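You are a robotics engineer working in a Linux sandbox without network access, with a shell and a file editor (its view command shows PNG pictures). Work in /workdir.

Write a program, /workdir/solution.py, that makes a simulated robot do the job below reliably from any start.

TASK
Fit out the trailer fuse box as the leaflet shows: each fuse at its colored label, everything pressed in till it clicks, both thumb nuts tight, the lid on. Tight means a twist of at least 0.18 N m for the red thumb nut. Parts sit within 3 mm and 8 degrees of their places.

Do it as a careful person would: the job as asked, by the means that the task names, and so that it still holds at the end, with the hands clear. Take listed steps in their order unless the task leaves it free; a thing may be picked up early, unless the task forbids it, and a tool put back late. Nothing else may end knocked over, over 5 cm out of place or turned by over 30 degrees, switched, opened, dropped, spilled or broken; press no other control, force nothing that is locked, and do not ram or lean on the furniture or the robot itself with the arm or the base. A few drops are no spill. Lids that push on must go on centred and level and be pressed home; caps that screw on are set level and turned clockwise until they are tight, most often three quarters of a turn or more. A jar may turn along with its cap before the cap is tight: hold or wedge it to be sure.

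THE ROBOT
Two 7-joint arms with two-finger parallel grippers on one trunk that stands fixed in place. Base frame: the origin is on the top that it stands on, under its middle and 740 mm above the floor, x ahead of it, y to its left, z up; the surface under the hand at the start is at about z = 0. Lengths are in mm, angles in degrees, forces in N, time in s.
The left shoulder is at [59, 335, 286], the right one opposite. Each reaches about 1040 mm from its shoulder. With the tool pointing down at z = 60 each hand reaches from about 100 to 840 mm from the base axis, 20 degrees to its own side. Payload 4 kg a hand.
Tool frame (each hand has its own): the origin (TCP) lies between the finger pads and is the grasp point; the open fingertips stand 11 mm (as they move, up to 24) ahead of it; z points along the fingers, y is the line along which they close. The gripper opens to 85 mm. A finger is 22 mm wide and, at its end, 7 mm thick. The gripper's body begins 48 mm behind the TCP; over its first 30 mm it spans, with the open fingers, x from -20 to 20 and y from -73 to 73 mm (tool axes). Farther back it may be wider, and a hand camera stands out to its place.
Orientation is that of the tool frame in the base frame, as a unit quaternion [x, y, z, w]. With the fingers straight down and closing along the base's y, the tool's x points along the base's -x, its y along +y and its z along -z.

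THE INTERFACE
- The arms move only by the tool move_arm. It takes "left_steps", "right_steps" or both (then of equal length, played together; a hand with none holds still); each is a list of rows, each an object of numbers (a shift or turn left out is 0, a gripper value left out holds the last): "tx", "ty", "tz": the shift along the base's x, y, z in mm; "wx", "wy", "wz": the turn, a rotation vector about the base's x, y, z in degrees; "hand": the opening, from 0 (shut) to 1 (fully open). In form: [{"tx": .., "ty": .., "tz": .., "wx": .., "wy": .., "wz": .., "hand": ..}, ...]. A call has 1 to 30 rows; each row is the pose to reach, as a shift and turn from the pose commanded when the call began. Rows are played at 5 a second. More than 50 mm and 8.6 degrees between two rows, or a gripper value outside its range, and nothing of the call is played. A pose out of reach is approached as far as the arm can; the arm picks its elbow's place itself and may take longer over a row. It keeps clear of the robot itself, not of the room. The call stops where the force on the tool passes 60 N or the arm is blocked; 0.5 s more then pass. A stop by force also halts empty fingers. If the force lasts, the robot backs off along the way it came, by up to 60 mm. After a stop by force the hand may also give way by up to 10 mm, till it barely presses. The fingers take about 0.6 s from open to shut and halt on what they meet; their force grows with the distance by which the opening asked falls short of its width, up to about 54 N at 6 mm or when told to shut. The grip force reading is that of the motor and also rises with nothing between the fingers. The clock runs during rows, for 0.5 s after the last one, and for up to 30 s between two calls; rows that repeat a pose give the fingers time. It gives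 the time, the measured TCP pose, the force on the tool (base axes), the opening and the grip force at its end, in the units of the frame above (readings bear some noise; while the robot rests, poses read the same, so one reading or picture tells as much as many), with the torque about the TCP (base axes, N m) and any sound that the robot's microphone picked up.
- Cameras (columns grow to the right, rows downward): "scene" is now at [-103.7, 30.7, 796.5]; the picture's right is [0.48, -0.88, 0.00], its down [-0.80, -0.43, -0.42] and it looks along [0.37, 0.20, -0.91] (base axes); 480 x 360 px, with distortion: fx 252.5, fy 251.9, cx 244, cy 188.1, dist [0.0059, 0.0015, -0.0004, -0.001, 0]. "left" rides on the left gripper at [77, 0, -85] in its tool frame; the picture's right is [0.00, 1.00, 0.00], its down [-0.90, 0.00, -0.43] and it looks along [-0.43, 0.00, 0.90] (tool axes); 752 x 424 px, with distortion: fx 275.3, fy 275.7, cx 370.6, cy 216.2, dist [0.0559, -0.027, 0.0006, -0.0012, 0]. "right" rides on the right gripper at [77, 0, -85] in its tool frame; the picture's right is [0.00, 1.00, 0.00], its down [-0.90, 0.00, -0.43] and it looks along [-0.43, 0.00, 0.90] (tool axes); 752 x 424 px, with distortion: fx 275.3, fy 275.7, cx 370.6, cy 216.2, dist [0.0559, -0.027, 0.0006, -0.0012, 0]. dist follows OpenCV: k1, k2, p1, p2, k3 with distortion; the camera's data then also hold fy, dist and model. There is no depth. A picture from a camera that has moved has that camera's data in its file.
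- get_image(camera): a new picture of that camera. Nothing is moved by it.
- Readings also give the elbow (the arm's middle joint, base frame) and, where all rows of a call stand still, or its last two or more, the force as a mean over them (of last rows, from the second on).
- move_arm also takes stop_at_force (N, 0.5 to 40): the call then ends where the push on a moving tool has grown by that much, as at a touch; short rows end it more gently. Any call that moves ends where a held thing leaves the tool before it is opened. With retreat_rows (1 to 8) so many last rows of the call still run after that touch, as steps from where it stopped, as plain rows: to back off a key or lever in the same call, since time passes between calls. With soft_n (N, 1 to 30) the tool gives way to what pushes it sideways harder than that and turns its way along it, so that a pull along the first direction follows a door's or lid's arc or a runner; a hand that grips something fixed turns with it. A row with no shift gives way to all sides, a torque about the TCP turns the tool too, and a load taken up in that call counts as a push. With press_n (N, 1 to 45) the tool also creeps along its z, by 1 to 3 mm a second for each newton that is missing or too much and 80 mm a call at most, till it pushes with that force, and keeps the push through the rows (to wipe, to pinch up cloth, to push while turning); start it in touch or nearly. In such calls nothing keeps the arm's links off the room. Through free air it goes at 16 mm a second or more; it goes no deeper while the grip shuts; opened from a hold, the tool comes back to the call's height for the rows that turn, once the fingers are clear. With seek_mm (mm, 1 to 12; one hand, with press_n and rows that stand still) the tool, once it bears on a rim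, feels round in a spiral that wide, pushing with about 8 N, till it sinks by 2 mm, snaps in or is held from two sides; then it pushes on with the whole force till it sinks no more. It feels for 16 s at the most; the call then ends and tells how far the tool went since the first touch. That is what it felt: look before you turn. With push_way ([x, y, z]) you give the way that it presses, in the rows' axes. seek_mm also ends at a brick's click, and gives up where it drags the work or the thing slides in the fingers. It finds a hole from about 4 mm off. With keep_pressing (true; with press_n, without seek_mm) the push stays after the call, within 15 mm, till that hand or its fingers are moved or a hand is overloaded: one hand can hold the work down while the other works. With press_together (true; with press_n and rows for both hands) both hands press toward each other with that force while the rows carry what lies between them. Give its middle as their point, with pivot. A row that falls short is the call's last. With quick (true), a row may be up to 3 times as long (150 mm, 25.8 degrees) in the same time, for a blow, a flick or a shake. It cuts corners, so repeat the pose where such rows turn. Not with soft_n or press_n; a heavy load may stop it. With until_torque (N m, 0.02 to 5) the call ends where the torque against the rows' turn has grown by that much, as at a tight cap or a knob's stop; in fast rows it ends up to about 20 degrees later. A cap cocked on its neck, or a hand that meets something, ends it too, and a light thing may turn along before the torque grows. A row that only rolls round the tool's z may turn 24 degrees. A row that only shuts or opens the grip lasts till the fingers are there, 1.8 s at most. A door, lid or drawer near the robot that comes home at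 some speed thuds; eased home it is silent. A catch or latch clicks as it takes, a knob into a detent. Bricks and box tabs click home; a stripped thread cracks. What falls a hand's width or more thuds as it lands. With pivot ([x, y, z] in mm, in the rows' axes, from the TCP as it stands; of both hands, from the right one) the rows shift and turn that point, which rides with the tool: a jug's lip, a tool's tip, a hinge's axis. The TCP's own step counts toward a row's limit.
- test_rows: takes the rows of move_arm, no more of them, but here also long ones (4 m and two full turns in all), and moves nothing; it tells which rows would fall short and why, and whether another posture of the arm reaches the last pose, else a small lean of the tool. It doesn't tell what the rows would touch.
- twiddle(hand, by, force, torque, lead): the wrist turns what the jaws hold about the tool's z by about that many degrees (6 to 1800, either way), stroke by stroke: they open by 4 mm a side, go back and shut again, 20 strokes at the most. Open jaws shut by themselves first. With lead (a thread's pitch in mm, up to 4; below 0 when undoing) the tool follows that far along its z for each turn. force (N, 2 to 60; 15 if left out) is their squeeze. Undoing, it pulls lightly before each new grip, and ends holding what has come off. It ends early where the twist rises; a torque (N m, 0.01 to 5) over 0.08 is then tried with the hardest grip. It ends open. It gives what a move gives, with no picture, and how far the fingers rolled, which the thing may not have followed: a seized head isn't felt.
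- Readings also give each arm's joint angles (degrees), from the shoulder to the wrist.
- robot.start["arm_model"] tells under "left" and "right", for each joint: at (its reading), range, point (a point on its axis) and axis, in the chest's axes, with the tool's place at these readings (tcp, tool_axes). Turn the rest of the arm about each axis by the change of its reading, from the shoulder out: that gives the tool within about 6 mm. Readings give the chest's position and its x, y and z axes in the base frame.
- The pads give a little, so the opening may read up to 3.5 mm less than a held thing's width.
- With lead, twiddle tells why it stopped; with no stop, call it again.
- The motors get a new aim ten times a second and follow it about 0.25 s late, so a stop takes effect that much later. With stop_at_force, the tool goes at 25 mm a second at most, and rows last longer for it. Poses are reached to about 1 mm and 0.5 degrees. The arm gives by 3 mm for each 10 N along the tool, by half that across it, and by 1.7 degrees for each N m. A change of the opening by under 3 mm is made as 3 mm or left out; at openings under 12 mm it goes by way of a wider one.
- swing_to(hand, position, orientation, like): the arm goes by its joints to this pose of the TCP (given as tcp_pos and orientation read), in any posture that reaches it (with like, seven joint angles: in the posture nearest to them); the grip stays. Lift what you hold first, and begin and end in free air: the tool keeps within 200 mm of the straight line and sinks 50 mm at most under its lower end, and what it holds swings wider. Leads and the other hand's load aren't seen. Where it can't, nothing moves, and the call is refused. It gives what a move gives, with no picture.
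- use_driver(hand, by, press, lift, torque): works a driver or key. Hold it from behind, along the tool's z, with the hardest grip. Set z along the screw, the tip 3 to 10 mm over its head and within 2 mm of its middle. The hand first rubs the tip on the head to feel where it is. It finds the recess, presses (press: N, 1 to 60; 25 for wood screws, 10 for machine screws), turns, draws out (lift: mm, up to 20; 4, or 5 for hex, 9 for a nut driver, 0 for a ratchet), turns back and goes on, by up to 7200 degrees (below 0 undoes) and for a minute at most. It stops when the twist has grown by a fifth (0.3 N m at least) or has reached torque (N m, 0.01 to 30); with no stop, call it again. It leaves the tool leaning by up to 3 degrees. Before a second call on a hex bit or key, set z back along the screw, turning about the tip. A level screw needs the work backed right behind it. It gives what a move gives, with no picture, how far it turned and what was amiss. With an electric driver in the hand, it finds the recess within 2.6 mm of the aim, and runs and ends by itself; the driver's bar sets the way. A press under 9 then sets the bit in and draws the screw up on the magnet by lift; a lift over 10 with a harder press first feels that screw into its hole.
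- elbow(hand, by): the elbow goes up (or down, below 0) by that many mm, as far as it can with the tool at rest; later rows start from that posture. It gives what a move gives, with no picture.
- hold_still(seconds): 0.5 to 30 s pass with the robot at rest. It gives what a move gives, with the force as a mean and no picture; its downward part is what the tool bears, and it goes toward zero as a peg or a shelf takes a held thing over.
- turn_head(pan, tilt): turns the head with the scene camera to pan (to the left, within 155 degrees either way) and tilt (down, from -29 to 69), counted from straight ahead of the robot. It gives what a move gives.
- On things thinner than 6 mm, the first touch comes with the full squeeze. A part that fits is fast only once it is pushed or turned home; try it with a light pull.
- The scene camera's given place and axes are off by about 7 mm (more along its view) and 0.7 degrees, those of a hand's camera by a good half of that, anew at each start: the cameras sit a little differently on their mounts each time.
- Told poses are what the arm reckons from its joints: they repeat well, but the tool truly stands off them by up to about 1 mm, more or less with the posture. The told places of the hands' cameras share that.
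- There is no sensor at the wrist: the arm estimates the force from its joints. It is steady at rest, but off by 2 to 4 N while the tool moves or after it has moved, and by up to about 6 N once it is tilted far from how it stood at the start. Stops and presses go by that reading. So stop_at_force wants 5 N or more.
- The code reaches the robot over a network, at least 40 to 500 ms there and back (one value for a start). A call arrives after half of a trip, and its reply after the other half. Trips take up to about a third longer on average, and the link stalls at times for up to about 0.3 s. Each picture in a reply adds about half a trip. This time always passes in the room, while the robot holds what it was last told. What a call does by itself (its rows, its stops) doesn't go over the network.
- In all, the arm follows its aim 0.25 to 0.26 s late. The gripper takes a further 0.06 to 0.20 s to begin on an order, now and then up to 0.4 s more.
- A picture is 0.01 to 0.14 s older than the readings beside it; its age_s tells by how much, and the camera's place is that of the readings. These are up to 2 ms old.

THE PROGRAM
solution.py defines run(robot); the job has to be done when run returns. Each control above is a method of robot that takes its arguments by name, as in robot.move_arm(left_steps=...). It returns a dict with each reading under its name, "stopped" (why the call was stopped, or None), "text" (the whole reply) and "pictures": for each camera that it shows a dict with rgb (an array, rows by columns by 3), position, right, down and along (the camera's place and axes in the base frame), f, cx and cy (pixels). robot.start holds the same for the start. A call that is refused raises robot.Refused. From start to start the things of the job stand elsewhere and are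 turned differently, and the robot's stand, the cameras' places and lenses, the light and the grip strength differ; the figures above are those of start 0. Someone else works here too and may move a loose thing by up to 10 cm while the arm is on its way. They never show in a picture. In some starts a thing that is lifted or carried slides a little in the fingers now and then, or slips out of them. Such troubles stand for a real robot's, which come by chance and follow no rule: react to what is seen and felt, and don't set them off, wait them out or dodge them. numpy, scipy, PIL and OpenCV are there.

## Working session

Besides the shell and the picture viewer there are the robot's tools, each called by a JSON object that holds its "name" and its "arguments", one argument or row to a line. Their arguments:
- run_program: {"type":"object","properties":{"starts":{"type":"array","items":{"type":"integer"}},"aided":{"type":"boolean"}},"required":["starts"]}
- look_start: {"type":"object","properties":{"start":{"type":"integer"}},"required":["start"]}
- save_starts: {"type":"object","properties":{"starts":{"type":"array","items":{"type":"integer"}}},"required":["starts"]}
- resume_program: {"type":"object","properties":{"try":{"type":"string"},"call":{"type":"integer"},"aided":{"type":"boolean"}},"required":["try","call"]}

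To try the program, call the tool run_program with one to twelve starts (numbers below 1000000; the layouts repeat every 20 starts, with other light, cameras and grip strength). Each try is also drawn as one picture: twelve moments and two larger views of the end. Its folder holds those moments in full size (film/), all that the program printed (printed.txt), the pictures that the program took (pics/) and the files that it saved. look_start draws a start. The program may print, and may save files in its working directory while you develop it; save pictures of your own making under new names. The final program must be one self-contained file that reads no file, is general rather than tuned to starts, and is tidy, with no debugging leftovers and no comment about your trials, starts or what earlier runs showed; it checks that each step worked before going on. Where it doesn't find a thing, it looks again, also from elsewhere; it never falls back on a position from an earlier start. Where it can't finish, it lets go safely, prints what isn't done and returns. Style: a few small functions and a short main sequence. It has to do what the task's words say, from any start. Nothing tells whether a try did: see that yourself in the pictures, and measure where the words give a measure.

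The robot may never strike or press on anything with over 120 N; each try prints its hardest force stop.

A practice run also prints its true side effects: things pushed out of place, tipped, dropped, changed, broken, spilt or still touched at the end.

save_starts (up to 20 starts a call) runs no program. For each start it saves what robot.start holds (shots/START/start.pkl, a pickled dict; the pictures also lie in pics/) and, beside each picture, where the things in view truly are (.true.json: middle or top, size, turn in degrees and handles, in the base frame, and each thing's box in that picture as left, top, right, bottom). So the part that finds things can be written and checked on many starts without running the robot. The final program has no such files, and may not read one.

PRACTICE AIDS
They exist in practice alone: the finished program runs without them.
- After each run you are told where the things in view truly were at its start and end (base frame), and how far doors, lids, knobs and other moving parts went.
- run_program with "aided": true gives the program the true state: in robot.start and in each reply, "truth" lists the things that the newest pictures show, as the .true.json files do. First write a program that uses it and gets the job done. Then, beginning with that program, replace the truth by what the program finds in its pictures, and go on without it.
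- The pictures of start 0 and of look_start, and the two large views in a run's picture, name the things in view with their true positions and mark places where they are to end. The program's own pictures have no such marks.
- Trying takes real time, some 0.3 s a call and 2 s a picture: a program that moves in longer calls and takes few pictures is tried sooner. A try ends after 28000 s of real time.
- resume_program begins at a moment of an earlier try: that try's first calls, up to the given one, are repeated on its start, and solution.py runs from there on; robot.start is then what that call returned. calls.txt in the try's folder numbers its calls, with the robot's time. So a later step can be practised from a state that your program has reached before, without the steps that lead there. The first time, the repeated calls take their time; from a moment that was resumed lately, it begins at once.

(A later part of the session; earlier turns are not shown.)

View /workdir/runs/052_start217/film.png

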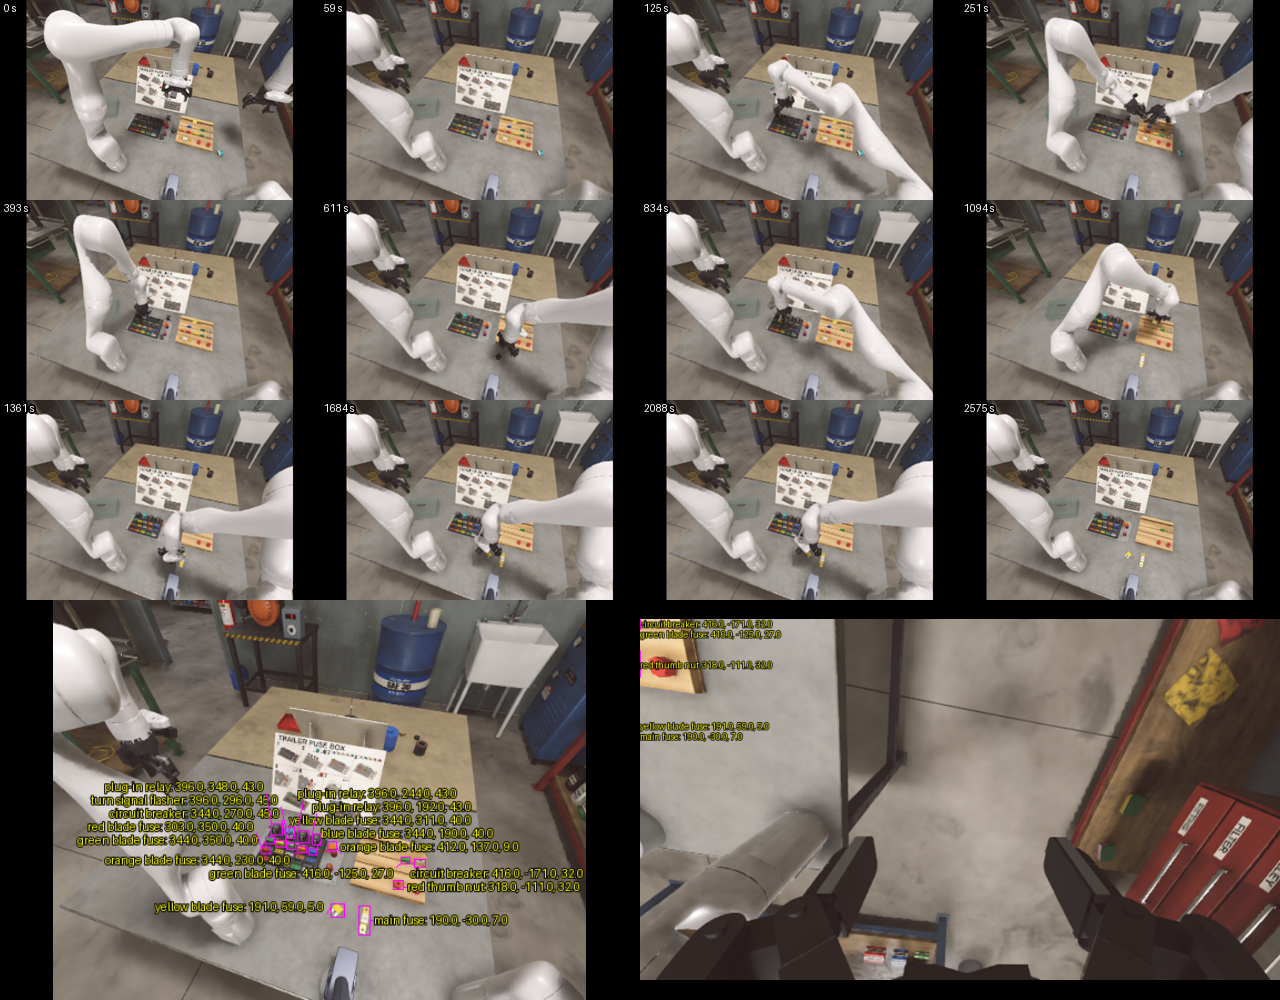

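```bash
cd /workdir && cat src/d_bench.py src/e_find.py
```

```text
# ---------------------------------------------------------------- moving about the bench

@dataclass(eq=False)
class Part:
    kind: str
    pose: np.ndarray
    measured: bool = False
    fitted: bool = False
    troubles: int = 0
    tried: tuple = ()

    @property
    def shape(self):
        return SHAPES[self.kind]

    @property
    def middle(self):
        return apply(self.pose, (0, 0, self.shape.top / 2))


class Bench:
    """The two arms and what is known of the things around them."""

    def __init__(self, robot):
        self.robot, self.arms = robot, [Arm(robot, side) for side in SHOULDER]
        self.fixtures, self.parts, self.views, self.blanks = {TRUNK: np.eye(4)}, [], [], defaultdict(list)
        self.ground = self.begun = self.standard = None

    def other(self, arm):
        return self.arms[arm is self.arms[0]]

    def loose(self, kind=None):
        return [part for part in self.parts if not part.fitted and kind in (None, part.kind)]

    def forget(self, part):
        """Notes that a part is not, or no longer, at its place."""
        self.parts.remove(part)
        self.blanks[part.kind].append(part.middle)

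    def gap(self, balls, but=(), floor=0):
        things = [*self.fixtures.items(), *((part.shape, part.pose) for part in self.parts if part not in but)]
        return min((balls[:, 2] - balls[:, 3]).min() - floor, *(shape.gap(balls, pose) for shape, pose in things))

    def room(self, arm, pose, opening, but=()):
        """The clearance of an arm at a pose; below zero if it collides or can't reach."""
        return -np.inf if posture(arm.side, pose) is None else self.gap(arm_balls(arm.side, pose, opening), but)

    def leeway(self, arm, pose, floor=0):
        """The clearance of an arm and of what it carries, from the other hand too."""
        angles = posture(arm.side, pose)
        if angles is None or abs(angles[5]) > WRIST_LIMIT:
            return -np.inf
        balls = arm_balls(arm.side, pose, arm.width)
        if arm.held:
            balls = np.r_[balls, arm.held.shape.balls(pose @ inv(arm.grip.pose))]
        shape, place = self.other(arm).hand()
        return min(self.gap(balls, floor=floor), shape.gap(balls, place))


def way_out(bench, arm, pose, height, pull):
    """Poses that back the tool out to a height, part of the way also toward the shoulder, and the least leeway between them."""
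    inward = (SHOULDER[arm.side] - pose[:3, 3]) * (1, 1, 0)
    first, last = (pose @ shift(z=-max(0, z - pose[2, 3]) / max(-pose[2, 2], .5)) for z in (LOWEST_WAY, height))
    last = displaced(last, pull * inward / norm(inward))
    return [first, last], min(bench.leeway(arm, between) for between in np.linspace(first, last, 6)[1:])


def route(bench, arm, goal):
    """The lowest free way to a goal, else the least tight one, or None: poses that lead out, across (as the joints swing) and in."""
    best, ends = (-6, None), lru_cache(None)(lambda end, height, pull: way_out(bench, arm, (arm.pose, goal)[end], height, pull))
    for height, *pulls in sorted(product((LOWEST_WAY, 150, 200, 260, 330, 400), (0, 150, -100), (0, 150, -100)), key=lambda way: np.abs(way).sum()):
        (out, one), (back, other) = (ends(end, height, pull) for end, pull in enumerate(pulls))
        if min(one, other) - 6 > best[0]:
            first, last = posture(arm.side, out[-1]), posture(arm.side, back[-1])
            first[6] += 360 * np.round((arm.reading("joint angles") - first)[[4, 6]].sum() / 360)
            across = [elbow_and_tool(arm.side, angles)[1] for angles in np.linspace(first, last, int(abs(last - first).max() / 4) + 2)]
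            spare = min(one - 6, other - 6, *(bench.leeway(arm, pose, floor=66) - 12 for pose in across))
            best = max(best, (spare, (out, across[1:], [back[0], goal])), key=itemgetter(0))
            if spare > 0:
                break
    return best[1]


def travel(bench, arm, goal, opening=None):
    """Takes the tool up, across and down to the goal."""
    way = route(bench, arm, goal)
    if not way:
        raise Trouble("there is no free way for the arm")
    out, across, back = way
    if abs(posture(arm.side, across[-1]) - arm.reading("joint angles")).max() > 35:
        arm.go(*out)
        half = len(across) // 2
        if arm.swing(across[-1]):
            across = []
        elif arm.swing(across[half]):
            across = [] if arm.swing(across[-1]) else across[half:]
        out = []
    arm.go(*out, *across[1:-1:2], *across[-1:], *back, opening=opening, rest=1)
    if norm(difference(goal, arm.measured())[0]) > 4:
        raise Trouble("the arm fell short")


def park(bench, arm):
    outward = np.sign(SHOULDER[arm.side][1])
    goal = flat(290, 600 * outward, 170 * outward, 330) @ DOWN
    if norm(difference(arm.pose, goal)[0]) > 5:
        travel(bench, arm, goal, None if arm.held else FULL_OPENING)


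def viewpoints(bench, arm, spot, height):
    """Free tool poses from which the hand's camera looks down on a spot, each with its awkwardness."""
    found = []
    for yaw, (ahead, aside), higher in product(range(0, 360, 20), ((40, 0), (-20, 0), (-75, 0), (0, 80), (0, -80)), (0, 70)):
        pose = flat(*spot[:2], yaw, height + higher) @ shift(-ahead, aside) @ DOWN
        cost = strain(arm.side, pose) + abs(ahead - 40) / 80 + abs(aside) / 80 + higher / 50
        if cost < np.inf and bench.room(arm, pose, FULL_OPENING) > 15:
            found.append((cost, pose))
    return found


def pick_viewpoints(choices, count):
    """A few easy viewpoints from different sides, and their cost."""
    picked, total = [], 0
    for _ in range(count):
        costs = [cost + sum(3 * (pose[:3, 0] @ other[:3, 0] + .5).clip(0) for other in picked) for cost, pose in choices]
        picked += [choices[np.argmin(costs)][1]] if choices else []
        total += min(costs, default=np.inf)
    return total, picked


def look_round(bench, spot, height, count=3, arms=None):
    """Pictures of a spot from several sides, taken by the arm that gets there best."""
    plans = [(*pick_viewpoints(viewpoints(bench, arm, spot, height), count), arm) for arm in arms or bench.arms]
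    _, poses, arm = min(plans, key=lambda plan: plan[0] + norm(plan[2].pose[:2, 3] - spot[:2]) / 500)
    views = []
    if poses:
        park(bench, bench.other(arm))
    for pose in sorted(poses, key=lambda pose: posture(arm.side, pose)[6], reverse=bool(arm.reading("joint angles")[6] > 0)):
        with suppress(Trouble):
            travel(bench, arm, pose, FULL_OPENING)
            views.append(arm.look())
    if not views:
        raise Trouble("no hand gets a view of the place")
    return views


# ---------------------------------------------------------------- finding the things

NEEDED = Counter([kind for kind, _ in SOCKETS + HOLDERS] + ["main fuse", "nut", "nut", "lid"])
GLIMPSE, CLOSE_LOOK, LAST_RESORT, STILL_THERE = .15, .28, .19, .15


def survey(bench, x=330):
    """Pictures of the whole table from high up."""
    views = []
    for arm in sorted(bench.arms, key=lambda arm: abs(arm.pose[1, 3])):
        outward = np.sign(SHOULDER[arm.side][1])
        for y, yaw in ((150, 90), (150, -90), (450, -90), (450, 90)):
            with suppress(Trouble):
                travel(bench, arm, flat(x, y * outward, yaw * outward, 380) @ DOWN, FULL_OPENING)
                views.append(arm.look())
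        park(bench, arm)
    return views


def balance_colours(camera, views):
    """Takes the grey of the table as the camera's white."""
    points = grid_points(0)[::7]
    points = points[(abs(points[:, :2] - (280, 100)) < (220, 450)).all(1)]
    colours = np.concatenate([sample(v.rgb, v.project(points[v.sees(points)])[None])[0] for v in views if v.camera is camera]) + np.float32(1)
    camera.cast = np.median(colours / colours.mean(1, keepdims=True), 0)
    View.layer.cache_clear()


def measure_box(arm, views, box):
    """The box as this arm sees it; its camera's offset is fitted along with it."""
    views = [view for view in views if view.camera is arm.camera and view.sees(apply(box, BOX.edges[:, :3])).mean() > .4]
    guides = [climb(BOX, [view], box, (4, 4, 3, 0, 0, 1), (4, 3, 2, 2, 1, 1), 50)[1] for view in views]
    return fit_edges(BOX, views, box, arm.camera, guides)


def place_leaflet(bench, box):
    rows = [np.array([box @ flat(x, y, yaw) @ LEAFLET_LEAN for x, y in product(np.r_[180:330:8, 100:180:8], np.r_[0:160:10, -160:0:10])])
            for yaw in range(-24, 25, 3)]
    leaflet = np.concatenate(rows)[np.argmax([likeness(LEAFLET, bench.views, poses, 3) for poses in rows])]
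    bench.fixtures[LEAFLET_AND_STAND] = climb(LEAFLET, bench.views, leaflet, (4, 4, 0, 0, 0, 1), (3, 2, 2))[1]


def place_box(bench):
    """Finds the box and calibrates both hands' cameras on it."""
    for x in (330, 250, 420):
        bench.views += survey(bench, x)
        for arm in bench.arms:
            balance_colours(arm.camera, bench.views)
        box, quality = rough_place(bench.views, BOX.solids, 22, range(0, 360, 3))
        if quality > .55:
            break
    else:
        raise Trouble("the fuse box is not in sight")
    place_leaflet(bench, box)
    for arm in bench.arms:
        bench.views += look_round(bench, apply(box, (0, -30, 0)), 165, arms=[arm])
        arm.box, arm.camera.doubt = measure_box(arm, bench.views, box), 2
    if norm(np.ravel(difference(*(arm.box for arm in bench.arms)))) > 4:
        raise Trouble("the two hands don't agree on the place of the fuse box")
    bench.fixtures[BOX] = bench.fixtures[CABLE] = arm.box
    place_leaflet(bench, arm.box)


def place_rack(bench):
    """Finds the rack and looks at it from close by; returns these views."""
    box = bench.fixtures[BOX]
    rack = rough_place(bench.views, RACK.solids[:3], 22, heading_of(box) + np.arange(-42, 43, 3), box[:2, 3], 600, (.3, 2, 2))[0]
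    rack = max((climb(RACK, bench.views, rack @ turn(z=yaw), (8, 8, 0, 0, 0, 2), (4, 3, 2, 2, 1), 60) for yaw in (-10, 0, 10)), key=itemgetter(0))[1]
    views = look_round(bench, apply(rack, (-30, 0, 0)), 165)
    bench.fixtures[RACK] = climb(RACK, views, rack, (1.5, 1.5, 0, 0, 0, .5), (2, 2, 1, 1, 1), 60)[1]
    bench.ground = height_map([(shape, bench.fixtures[shape]) for shape in (BOX, CABLE, RACK)])
    return views


def stock_rack(bench, views):
    """Notes the parts that stand at their places in the rack."""
    for kinds, x, y in RACK_PLACES:
        place, fits = bench.fixtures[RACK] @ shift(x, y, 22), []
        for kind in kinds:
            score, pose = climb(BODIES.get(SHAPES[kind], SHAPES[kind]), best_views(views, place[:3, 3]), place, (1, 1, 0, 0, 0, 1), (2, 1, 1), 40)
            fits.append((score - .13 * (kind == "breaker"), Part(kind, pose, measured=True)))
        score, part = max(fits, key=itemgetter(0))
        if score > .11:
            bench.parts.append(part)


def best_views(views, spot):
    around = spot + 20 * np.array([(1, 0, 0), (-1, 0, 0), (0, 1, 0), (0, -1, 0)])
    return sorted((view for view in views if view.sees(around).all()), key=lambda view: norm(view.pose[:3, 3] - spot))[:3]


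def is_open(bench, spot):
    """Whether a spot near the box might hold a part that isn't known yet."""
    taken = [(shape, pose) for shape, pose in bench.fixtures.items() if shape is not RACK] + [(part.shape, part.pose) for part in bench.parts]
    return (norm(apply(inv(bench.fixtures[BOX]), spot) - (0, -130, 0)) < 560
            and all(shape.gap(np.r_[spot, 0][None], pose) > 2 for shape, pose in taken))


def likely_spots(bench, views, kind, near):
    """Where the views may show a part of this kind, the likeliest first. A flasher that stands on its head shows white only."""
    paints, box = {"teal": 1, "white": .25} if kind == "flasher" else {SHAPES[kind].solids[0].paint: 1}, bench.fixtures[BOX]
    heights = cv2.dilate(bench.ground[::GRID_STEP, ::GRID_STEP], np.ones((5, 5))) + (7 if kind in FUSES else 17)
    focus, span, blanks = (apply(box, (0, -280, 0)), 3000, bench.blanks[kind]) if near is None else (near, 600, [])
    rated = [(norm((spot - focus)[:2]) / span - weight * strength, spot) for paint, weight in paints.items()
             for strength, spot in patches(views, paint, heights, [(solid, box) for solid in BOX.solids if solid.paint == paint != "mirror"])]
    return [spot for _, spot in sorted(rated, key=itemgetter(0))
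            if is_open(bench, spot) and best_views(views, spot) and all(norm((spot - blank)[:2]) > 20 for blank in blanks)]


def take_stock(bench, views, kind, near=None, least=GLIMPSE):
    """Notes the likeliest places of the parts of a kind that are still missing; fresh views, near a spot, also overrule earlier guesses."""
    missing = NEEDED[kind] - sum(part.kind == kind and (near is None or part.measured) for part in bench.parts)
    if missing > 0 and kind == "lid":
        pose, quality = rough_place(views, SHAPES[kind].solids, 60, range(0, 180, 5), weights=(1, 6, 6))
        bench.parts += [Part(kind, pose)] * bool(quality > .3)
    elif missing > 0:
        spots = likely_spots(bench, views, kind, near)[:missing + (6 if near is None else 2)]
        fits = [(*recognise(kind, best_views(views, spot), spot, bench.ground), spot) for spot in spots]
        for score, pose, spot in sorted(fits, key=lambda fit: fit[1][2, 3] / 300 - fit[0]):
            part = Part(kind, pose)
            if missing and score > least and is_open(bench, part.middle):
                bench.parts.append(part)
                missing -= 1
            elif missing and near is None:
                bench.blanks[kind].append(spot)


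def measure(bench, part, views):
    """Fits a part anew to close views of its place; forgets it if it isn't there."""
    if part.kind == "lid":
        score, pose = climb(part.shape, views, part.pose, (8, 8, 0, 0, 0, 4), (4, 4, 3, 3, 2, 2, 1, 1))
    else:
        score, pose = recognise(part.kind, views, part.middle, bench.ground)
    if score > bench.standard / (2 if part.kind == "lid" else 1):
        part.pose, part.measured = pose, True
    else:
        bench.forget(part)


def measure_around(bench, spot, views):
    for part in bench.loose():
        if not part.measured and norm(part.middle - spot) < 70:
            measure(bench, part, views)


def examine(bench, part):
    """Looks at a part and its neighbours from close by, and there also for more of its kind. One out of all view is forgotten."""
    spot = part.middle
    try:
        views = look_round(bench, spot, 175 if part.kind == "lid" else 112)
    except Trouble:
        return bench.forget(part)
    measure_around(bench, spot, views)
    take_stock(bench, views, part.kind, spot, CLOSE_LOOK)
    measure_around(bench, spot, views)


def find(bench, kind):
    """A loose part of a kind, measured from close by. If none is known, it looks again, from elsewhere and less strictly."""
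    for x in (330, 230, 430, None):
        for _ in range(4):
            if not bench.loose(kind):
                take_stock(bench, bench.views, kind)
            for part in sorted(bench.loose(kind), key=lambda part: not part.measured)[:1]:
                if not part.measured:
                    examine(bench, part)
                if part.measured:
                    return part
        if x:
            bench.views, bench.blanks, bench.standard = survey(bench, x), defaultdict(list), max(bench.standard - .04, LAST_RESORT)
    raise Trouble(f"no {kind} is to be found")


def get_bearings(bench):
    """Finds the box, the leaflet, the rack and the loose parts."""
    bench.parts, bench.views = [], []
    place_box(bench)
    views = place_rack(bench)
    stock_rack(bench, views)
    bench.views += views
    for kind in sorted(NEEDED, key=lambda kind: kind == "relay"):
        take_stock(bench, bench.views, kind)
```

```bash
cd /workdir && cat src/a_geom.py src/g_job.py
```

```text
"""Fits out the trailer fuse box: relays, blade fuses, main fuse, thumb nuts and lid.

Lengths are in mm and angles in degrees; poses are 4 x 4 matrices in the base frame.
"""
from collections import Counter, defaultdict
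from contextlib import suppress
from dataclasses import dataclass, replace
from functools import lru_cache
from itertools import islice, product
from operator import itemgetter

import cv2
import numpy as np
from numpy.linalg import inv, norm
from scipy.optimize import least_squares
from scipy.spatial.transform import Rotation


class Trouble(Exception):
    """A step did not work out."""


# ---------------------------------------------------------------- geometry

def shift(x=0., y=0., z=0.):
    pose = np.eye(4)
    pose[:3, 3] = x, y, z
    return pose


def turn(x=0., y=0., z=0.):
    pose = np.eye(4)
    pose[:3, :3] = cv2.Rodrigues(np.radians([x, y, z], dtype=float))[0]
    return pose


def apply(pose, points):
    return np.asarray(points) @ pose[:3, :3].T + pose[:3, 3]


def flat(x, y, yaw, z=0.):
    return shift(x, y, z) @ turn(z=yaw)


def heading_of(pose):
    return np.degrees(np.arctan2(pose[1, 0], pose[0, 0]))


def difference(start, end):
    """The shift and the rotation vector, in base axes, that lead from one pose to another."""
    return end[:3, 3] - start[:3, 3], Rotation.from_matrix(end[:3, :3] @ start[:3, :3].T).as_rotvec(degrees=True)


def displaced(pose, move, rotation=(0, 0, 0)):
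    """The pose shifted, and turned about its own origin, along the base axes."""
    return shift(*pose[:3, 3] + move) @ turn(*rotation) @ shift(*-pose[:3, 3]) @ pose


DOWN = turn(y=180)


@dataclass
class Solid:
    """An upright box or cylinder of one paint."""
    paint: str
    x: float
    y: float
    bottom: float
    top: float
    length: float
    width: float = None

    def __post_init__(self):
        self.round = self.width is None
        if self.round:
            angles = np.radians(np.arange(0, 360, 22.5))
            outline = np.c_[np.cos(angles), np.sin(angles)] * self.length * .506
        else:
            outline = np.array([(1, 1), (-1, 1), (-1, -1), (1, -1)]) * (self.length / 2, self.width / 2)
        self.outline = outline + (self.x, self.y)
        self.middle = np.array([self.x, self.y, (self.bottom + self.top) / 2])
        self.half = np.array([self.length, self.width or self.length, self.top - self.bottom]) / 2
        sides = np.roll(outline, -1, 0) - outline
        outward = np.c_[sides[:, 1], -sides[:, 0], 0 * sides[:, 0]] / norm(sides, axis=1)[:, None]
        self.normals = np.r_[outward, [(0, 0, -1), (0, 0, 1)]]
        self.offsets = np.r_[(outward[:, :2] * self.outline).sum(1), -self.bottom, self.top]

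    def hides(self, points, eye):
        depth = self.offsets - .15 - points @ self.normals.T
        rate = (eye - points) @ self.normals.T + 1e-9
        enter = np.where(rate < 0, depth / rate, 0).max(1).clip(0)
        return enter < np.where(rate > 0, depth / rate, 1).min(1)


class Shape:
    """Solids that belong together, with sample points on their edges and faces."""

    def __init__(self, spacing, *solids):
        self.solids, edges, faces = solids, [], []

        def between(a, b, spacing):
            count = max(round(norm(np.subtract(b, a)) / spacing), 1)
            return np.linspace(a, b, 2 * count + 1)[1::2]

        for s in solids:
            paint = list(PAINTS).index(s.paint)
            for i, (a, b) in enumerate(zip(s.outline, np.roll(s.outline, -1, 0))):
                side, before = s.normals[i], s.normals[:-2][i - 1]
                lines = [([*a, s.bottom], [*b, s.bottom], s.normals[-2], False), ([*a, s.top], [*b, s.top], s.normals[-1], False),
                         ([*a, s.bottom], [*a, s.top], before, s.round)]
                for start, end, other, smooth in lines:
                    if norm(np.subtract(end, start)) > spacing / 4:
                        edges += [[*p, *side, *other, paint, smooth] for p in between(start, end, spacing)]
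                if s.top - s.bottom > spacing / 2 and (i % 2 or not s.round):
                    faces += [[*p, z, *side, paint] for p in between(a, b, 2 * spacing) for z in between(s.bottom, s.top, 2 * spacing)]
            spread = s.half[:2] * (.75 if s.round else 1)
            faces += [[s.x + x, s.y + y, z, 0, 0, up, paint] for x, y in product(*(between(-h, h, 2 * spacing) for h in spread))
                      for z, up in ((s.bottom, -1), (s.top, 1))]
        self.edges, self.faces = np.array(edges), np.array(faces)
        corners = np.array([s.middle + sign * s.half for s in solids for sign in (-1, 1)])
        self.middles, self.halves, self.rounds = (np.array([getattr(s, name) for s in solids]) for name in ("middle", "half", "round"))
        self.middle, self.half, self.top = (corners.max(0) + corners.min(0)) / 2, np.ptp(corners, axis=0) / 2, corners[:, 2].max()

    def gap(self, balls, pose):
        """The least distance, up to 30 mm, between the shape at a pose and some balls (x, y, z, radius)."""
        points, radii = (balls[:, :3] - pose[:3, 3]) @ pose[:3, :3], balls[:, 3]
        close = (abs(points - self.middle) - self.half).max(1) < radii + 30
        offsets = abs(points[close, None] - self.middles)
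        beyond = offsets - self.halves
        across = np.where(self.rounds, norm(offsets[..., :2], axis=2) - self.halves[:, 0], beyond[..., :2].max(2))
        return (np.maximum(across, beyond[..., 2]) - radii[close, None]).min(initial=30)

    def balls(self, pose):
        return np.pad(apply(pose, self.edges[::3, :3]), ((0, 0), (0, 1)))

    def visible(self, points, eye):
        return ~np.any([s.hides(points, eye) for s in self.solids], axis=0)


# ---------------------------------------------------------------- the things of the job

PAINTS = {"table": (130, 130, 130), "dark": (56, 53, 55), "white": (215, 213, 208), "metal": (150, 150, 152), "mirror": (150, 150, 152),
          "wood": (185, 147, 111), "red": (190, 80, 80), "orange": (215, 125, 60), "yellow": (179, 156, 55), "green": (71, 125, 75),
          "blue": (68, 96, 185), "teal": (73, 136, 142), "glass": (112, 128, 122)}

# A plug-in part has its origin under the middle of its body, z toward its top and its key toward -x.
BLADES = [Solid("metal", 0, y, -12, 0, 1.6, 8) for y in (-8, 8)]
PINS = [Solid("metal", x, y, -12, 0, 1, 6) for x, y in ((-8, 0), (8, 0), (0, -7.4), (0, 7.4))]
SHAPES = {colour: Shape(3, Solid(colour, 0, 0, 0, 21, 9, 29), *BLADES) for colour in ("red", "orange", "yellow", "green", "blue")}
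SHAPES["breaker"] = Shape(3, Solid("mirror", 0, 0, 0, 28, 9, 29), Solid("dark", 0, 0, 28, 31, 5, 9), *BLADES)
SHAPES["relay"] = Shape(3, Solid("dark", 0, 0, 0, 27, 28, 28), Solid("white", -15.5, 0, 0, 27, 3, 4), *PINS)
SHAPES["flasher"] = Shape(3, Solid("white", 0, 0, 0, 7, 28, 28), Solid("white", -15.25, 0, .5, 7, 2.5, 3.6), Solid("teal", 0, 0, 7, 31, 26), *PINS)
SHAPES["main fuse"] = Shape(3, Solid("white", 0, 0, 1.2, 13, 22, 28), Solid("mirror", 0, 0, 0, 1.2, 18, 83))
SHAPES["nut"] = Shape(3, Solid("red", 0, 0, 4, 19, 25.5), Solid("yellow", 0, 0, 0, 4, 17), *[Solid("dark", 0, 0, z, z + .1, 8) for z in (-.1, 19)])
SHAPES["lid"] = Shape(5, Solid("glass", 0, 0, 0, 58, 156, 223), Solid("dark", 0, 0, 58, 76, 12, 59))
BODIES = {shape: Shape(3, *shape.solids[:-2]) for shape in SHAPES.values() if shape.solids[-1] is BLADES[-1]}
RESTS = dict.fromkeys(SHAPES, [turn(y=tilt) for tilt in (0, 45, 90, 130, 180)] + [turn(x=45), turn(x=90)])
RESTS["nut"] = RESTS["main fuse"] = [turn(y=tilt) for tilt in (0, 90, 180)]
RESTS["relay"] = RESTS["flasher"] = [turn(y=tilt) @ turn(z=roll)
                                     for tilt, roll in ((0, 0), (180, 0), (90, 0), (90, 90), (90, 270), (90, 167), (90, 193), (98, 180))]

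# The box has x toward its relay sockets; rows are listed from its left (+y) to its right.
SOCKETS = list(zip(("relay", "flasher", "relay", "relay"), [(47, y) for y in (78, 26, -26, -78)]))
HOLDERS = list(zip(("green", "yellow", "breaker", "orange", "blue", "red", "orange", "yellow", "green", "breaker"),
                   product((-6, -47), (80, 40, 0, -40, -80))))
STUDS = [(31, -150), (-31, -150)]
BOX = Shape(4.5, Solid("mirror", 0, -30, 0, 4, 170, 308), Solid("dark", 0, 0, 4, 12, 156, 224), Solid("dark", 0, 0, 12, 22, 148, 216),
            *[Solid(kind if kind in PAINTS else "white", x - 18.1, y, 22, 22.3, 12.3, 30.35) for kind, (x, y) in HOLDERS],
            *[Solid("dark", x, y, 22, 40, 16, 36) for _, (x, y) in HOLDERS], *[Solid("dark", x, y, 22, 40, 35, 35) for _, (x, y) in SOCKETS],
            *[Solid("red", x, y, 4, 30, 21) for x, y in STUDS], *[Solid("metal", x, y, 30, 41, 6) for x, y in STUDS])
FUSES = [kind for kind, shape in SHAPES.items() if shape in BODIES]
RACK_PLACES = ([(FUSES, x, y) for x, y in product((-25, 20), range(-92, 93, 46))]
               + [(["main fuse"], -78, 60), (["nut"], -78, -30), (["nut"], -78, -90)])
RACK = Shape(10, Solid("wood", 0, 0, 0, 10, 220, 240), Solid("wood", -23, 0, 10, 22, 174, 240), Solid("wood", 98, 0, 10, 22, 24, 240),
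             *[Solid("dark", x, 0, 22, 22.1, 2.5, 240) for x in (-25, 20)])
LEAFLET = Shape(15, Solid("white", 149, 0, -2, 0, 298, 421))
LEAFLET_LEAN = turn(y=-62)
LEAFLET_AND_STAND = Shape(500, Solid("white", 150, 0, -180, 0, 304, 425))
CABLE = Shape(500, Solid("red", 31, -125, 4, 14, 8, 34))
TRUNK = Shape(500, Solid("dark", 0, 0, 0, 70, 92), Solid("dark", -5, 0, 70, 115, 135, 64), Solid("dark", -20, 0, 115, 350, 70, 50),
              Solid("dark", -55, 0, 350, 850, 90, 50), *[Solid("white", 60, y, 0, 340, 105) for y in (-330, 330)])


# ---------------------------------------------------------------- the job

TRIES = 8
LIGHT_PUSH, FEELING_PUSH, FIRM_PUSH = 8, 22, 52
EMPTY = -6
NUT_TORQUE = .5
SEARCH = [(0, 0), (-1.4, 0), (1.4, 0), (0, -2), (0, 2), (-2.8, 0), (2.8, 0)]
RING = np.array([(0, 0), (0, -1.1), (0, 1.1), (-1, -.6), (-1, .6), (1, -.6), (1, .6)])


def bring(bench, kind, seats):
    """Fetches a part and holds it closely over its seat; returns the arm and the seat."""
    bench.begun = None
    arm = fetch(bench, kind, seats)
    seat = arm.box @ seat_options(bench, arm, arm.grip, seats)[0][1]
    park(bench, bench.other(arm))
    travel(bench, arm, shift(z=60 if kind == "lid" else 35) @ seat @ arm.grip.pose)
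    if not still_holds(arm):
        raise Trouble("it slipped out of the fingers")
    if kind == "flasher":
        check_roll(arm)
    arm.move(shift(z=15) @ seat @ arm.grip.pose, stop_at_force=12, rest=1)
    arm.clicked, bench.begun = False, Part(kind, seat, measured=True, fitted=True)
    return arm, seat


def height_over(arm, seat):
    return arm.carried[2, 3] - seat[2, 3]


def press(arm, seat, force):
    """Pushes down in small steps until the part clicks or meets the force; high over its seat, less is enough to tell that it is caught.

    Under load the arm also tilts and gives way sideways, so each step steers the tool back to its aim. The aim follows what guides the part."""
    idle, aim = arm.reading("force"), seat @ arm.grip.pose
    for _ in range(60):
        push, height = arm.reading("force") - idle, height_over(arm, seat)
        if arm.clicked or height < EMPTY or push[2] > (force if height < 10 else min(force, FEELING_PUSH)):
            break
        aim = displaced(aim, .1 * (push - push.clip(-3, 3)))
        move, rotation = difference(arm.measured(), aim)
        if arm.move(displaced(arm.pose, (*(move + .15 * push)[:2], -1.5), .7 * rotation), rest=1):
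            break
    arm.relax()


def tap(arm, start, seat, offset, force):
    """Unless it has clicked, lifts the held part and presses it down at an offset from its seat; returns how high it ends up."""
    aim = seat @ shift(*offset)
    if not arm.clicked:
        if height_over(arm, seat) < 8 and arm.move(shift(z=15) @ start, stop_at_force=40):
            raise Trouble("it sticks")
        arm.move(displaced(start, (aim - seat)[:3, 3]), step=8, rest=1)
        press(arm, aim, force)
    if not still_holds(arm):
        raise Trouble("it slipped out of the fingers")
    return height_over(arm, seat)


def insert(arm, seat, force):
    """Presses the held part into the opening of its seat, feeling round for it. One that catches on the rim is tried again where it sinks deepest."""
    start = shift(z=1) @ arm.pose
    if all(tap(arm, start, seat, offset, force) > 7 for offset in SEARCH) and not arm.clicked:
        raise Trouble("it doesn't go in")
    if force == FIRM_PUSH and height_over(arm, seat) > 1.5:
        ring = (inv(seat) @ arm.carried)[:2, 3] + RING
        tap(arm, start, seat, min(ring, key=lambda offset: tap(arm, start, seat, offset, FEELING_PUSH)), force)


def left_behind(bench):
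    """Whether an earlier try may have lost or left its part at the seat."""
    return bench.begun and not any(arm.held for arm in bench.arms)


def reach_for(bench, part, choice):
    """Takes a hand over a part in its seat, ready for one of a choice of grips; returns the arm, the grip and the opening."""
    bench.parts = [other for other in bench.parts if other.fitted or norm(other.middle - part.middle) > 25]
    for _, arm, grip, opening in pick_options(bench, part, choice, -2):
        part.tried += (grip,)
        with suppress(Trouble):
            park(bench, bench.other(arm))
            travel(bench, arm, part.pose @ grip.pose @ shift(z=-HOVER), grip.width if grip.use == "push" else opening)
            return arm, grip, opening
    raise Trouble("no hand gets at it")


def push_home(bench, part):
    """Pushes on the top of a part that may have stayed in its seat; returns whether it clicked. If it sticks, it is pulled out to be taken anew."""
    arm, arm.grip, _ = reach_for(bench, part, pushing_grips(part.kind))
    arm.move(shift(z=15) @ part.pose @ arm.grip.pose, stop_at_force=12, rest=1)
    arm.clicked = False
    press(arm, part.pose, FIRM_PUSH)
    if arm.clicked or height_over(arm, part.pose) < EMPTY:
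        return arm.clicked
    arm, grip, opening = reach_for(bench, part, fitting_grips(part.kind))
    grasp(arm, replace(part, pose=shift(z=4) @ part.pose, fitted=False), replace(grip, use="shift"), opening)
    for _ in range(12):
        arm.go(shift(z=4) @ arm.pose, rest=1)
    return False


def leave(bench, arm, part):
    """Lets go of a part that is in its place."""
    bench.parts.append(part)
    with suppress(Trouble):
        let_go(arm)


def plug_in(bench, kind, place, height=35):
    """Fits a part that clicks. If an earlier try has lost or left it at its seat, it is first looked for there by touch."""
    if left_behind(bench) and push_home(bench, bench.begun):
        bench.parts.append(bench.begun)
        return
    arm, seat = bring(bench, kind, [flat(*place, yaw, height) for yaw in ((0,) if kind in ("relay", "flasher") else (0, 180))])
    insert(arm, seat, FIRM_PUSH)
    if not arm.clicked:
        let_go(arm)
        raise Trouble("it doesn't click")
    leave(bench, arm, bench.begun)


def lay_main_fuse(bench):
    arm, seat = bring(bench, "main fuse", [flat(0, STUDS[0][1], yaw, 30) for yaw in (90, -90)])
    insert(arm, seat, LIGHT_PUSH)
    part = Part("main fuse", seat)
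    leave(bench, arm, part)
    confirm(bench, arm, part)
    part.measured = part.fitted = True


def tighten(arm, seat):
    """Twiddles a nut down, in strokes that keep the wrist off its limits; returns whether its twist has stopped the wrist twice in a row."""
    stance, tight = seat @ fitting_grips("nut")[0].pose, 0
    stance = stance @ turn(z=-(posture(arm.side, stance) * JOINT_SIGNS[arm.side])[6])
    for stroke in [60] + [170] * 24:
        stopped = str(arm.note(arm.robot.twiddle(hand=arm.side, by=stroke, torque=NUT_TORQUE, lead=.25)))
        tight = tight + 1 if "twist" in stopped else 0
        arm.relax()
        if tight == 2 or "nothing" in stopped:
            break
        arm.move(opening=48, rest=2)
        arm.move(stance, stance @ turn(z=-85), rest=1)
    return tight == 2


def screw_on(bench, stud):
    """Sets a nut on a stud and tightens it. If an earlier try has lost or left one there, the fingers first feel for that."""
    if left_behind(bench):
        arm, grip, _ = reach_for(bench, bench.begun, fitting_grips("nut"))
        seat, bench.begun = bench.begun.pose, None
        arm.move(seat @ grip.pose, stop_at_force=12, rest=1)
    else:
        arm, seat = bring(bench, "nut", [flat(*stud, yaw, 39.3) for yaw in range(0, 360, 45)])
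        insert(arm, seat, LIGHT_PUSH)
        if height_over(arm, seat) > 1.2:
            arm.move(rest=2, press_n=LIGHT_PUSH, seek_mm=4)
            arm.relax()
    if not tighten(arm, seat):
        raise Trouble("it didn't get tight")
    leave(bench, arm, Part("nut", shift(z=-7.3) @ seat, measured=True, fitted=True))


def steps():
    """The steps in the leaflet's order: name, function and its arguments."""
    return ([("finding the things", get_bearings)]
            + [(f"{kind} at {place}", plug_in, kind, place) for kind, place in SOCKETS + HOLDERS]
            + [("main fuse", lay_main_fuse)]
            + [(f"thumb nut at {stud}", screw_on, stud) for stud in STUDS]
            + [("lid", plug_in, "lid", (0, 0), 12)])


def attempt(bench, name, step, *arguments):
    """Tries a step several times; returns whether it was done."""
    bench.begun, bench.standard = None, CLOSE_LOOK
    for _ in range(TRIES):
        try:
            step(bench, *arguments)
            return True
        except (Trouble, bench.robot.Refused) as trouble:
            print(f"{name}: {trouble}")
            for _ in range(3):
                with suppress(Trouble):
                    recover(bench)
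                    break
    return False


def withdraw(bench):
    """Lays down what the hands still hold and takes them out of the way."""
    for arm in bench.arms:
        with suppress(Trouble):
            if arm.held:
                set_down(bench, arm, [])
            park(bench, arm)


def run(robot):
    bench, todo = Bench(robot), steps()
    while todo and attempt(bench, *todo[0]):
        todo.pop(0)
    withdraw(bench)
    print("Not done: " + "; ".join(step[0] for step in todo) if todo else "The fuse box is fitted out.")
```

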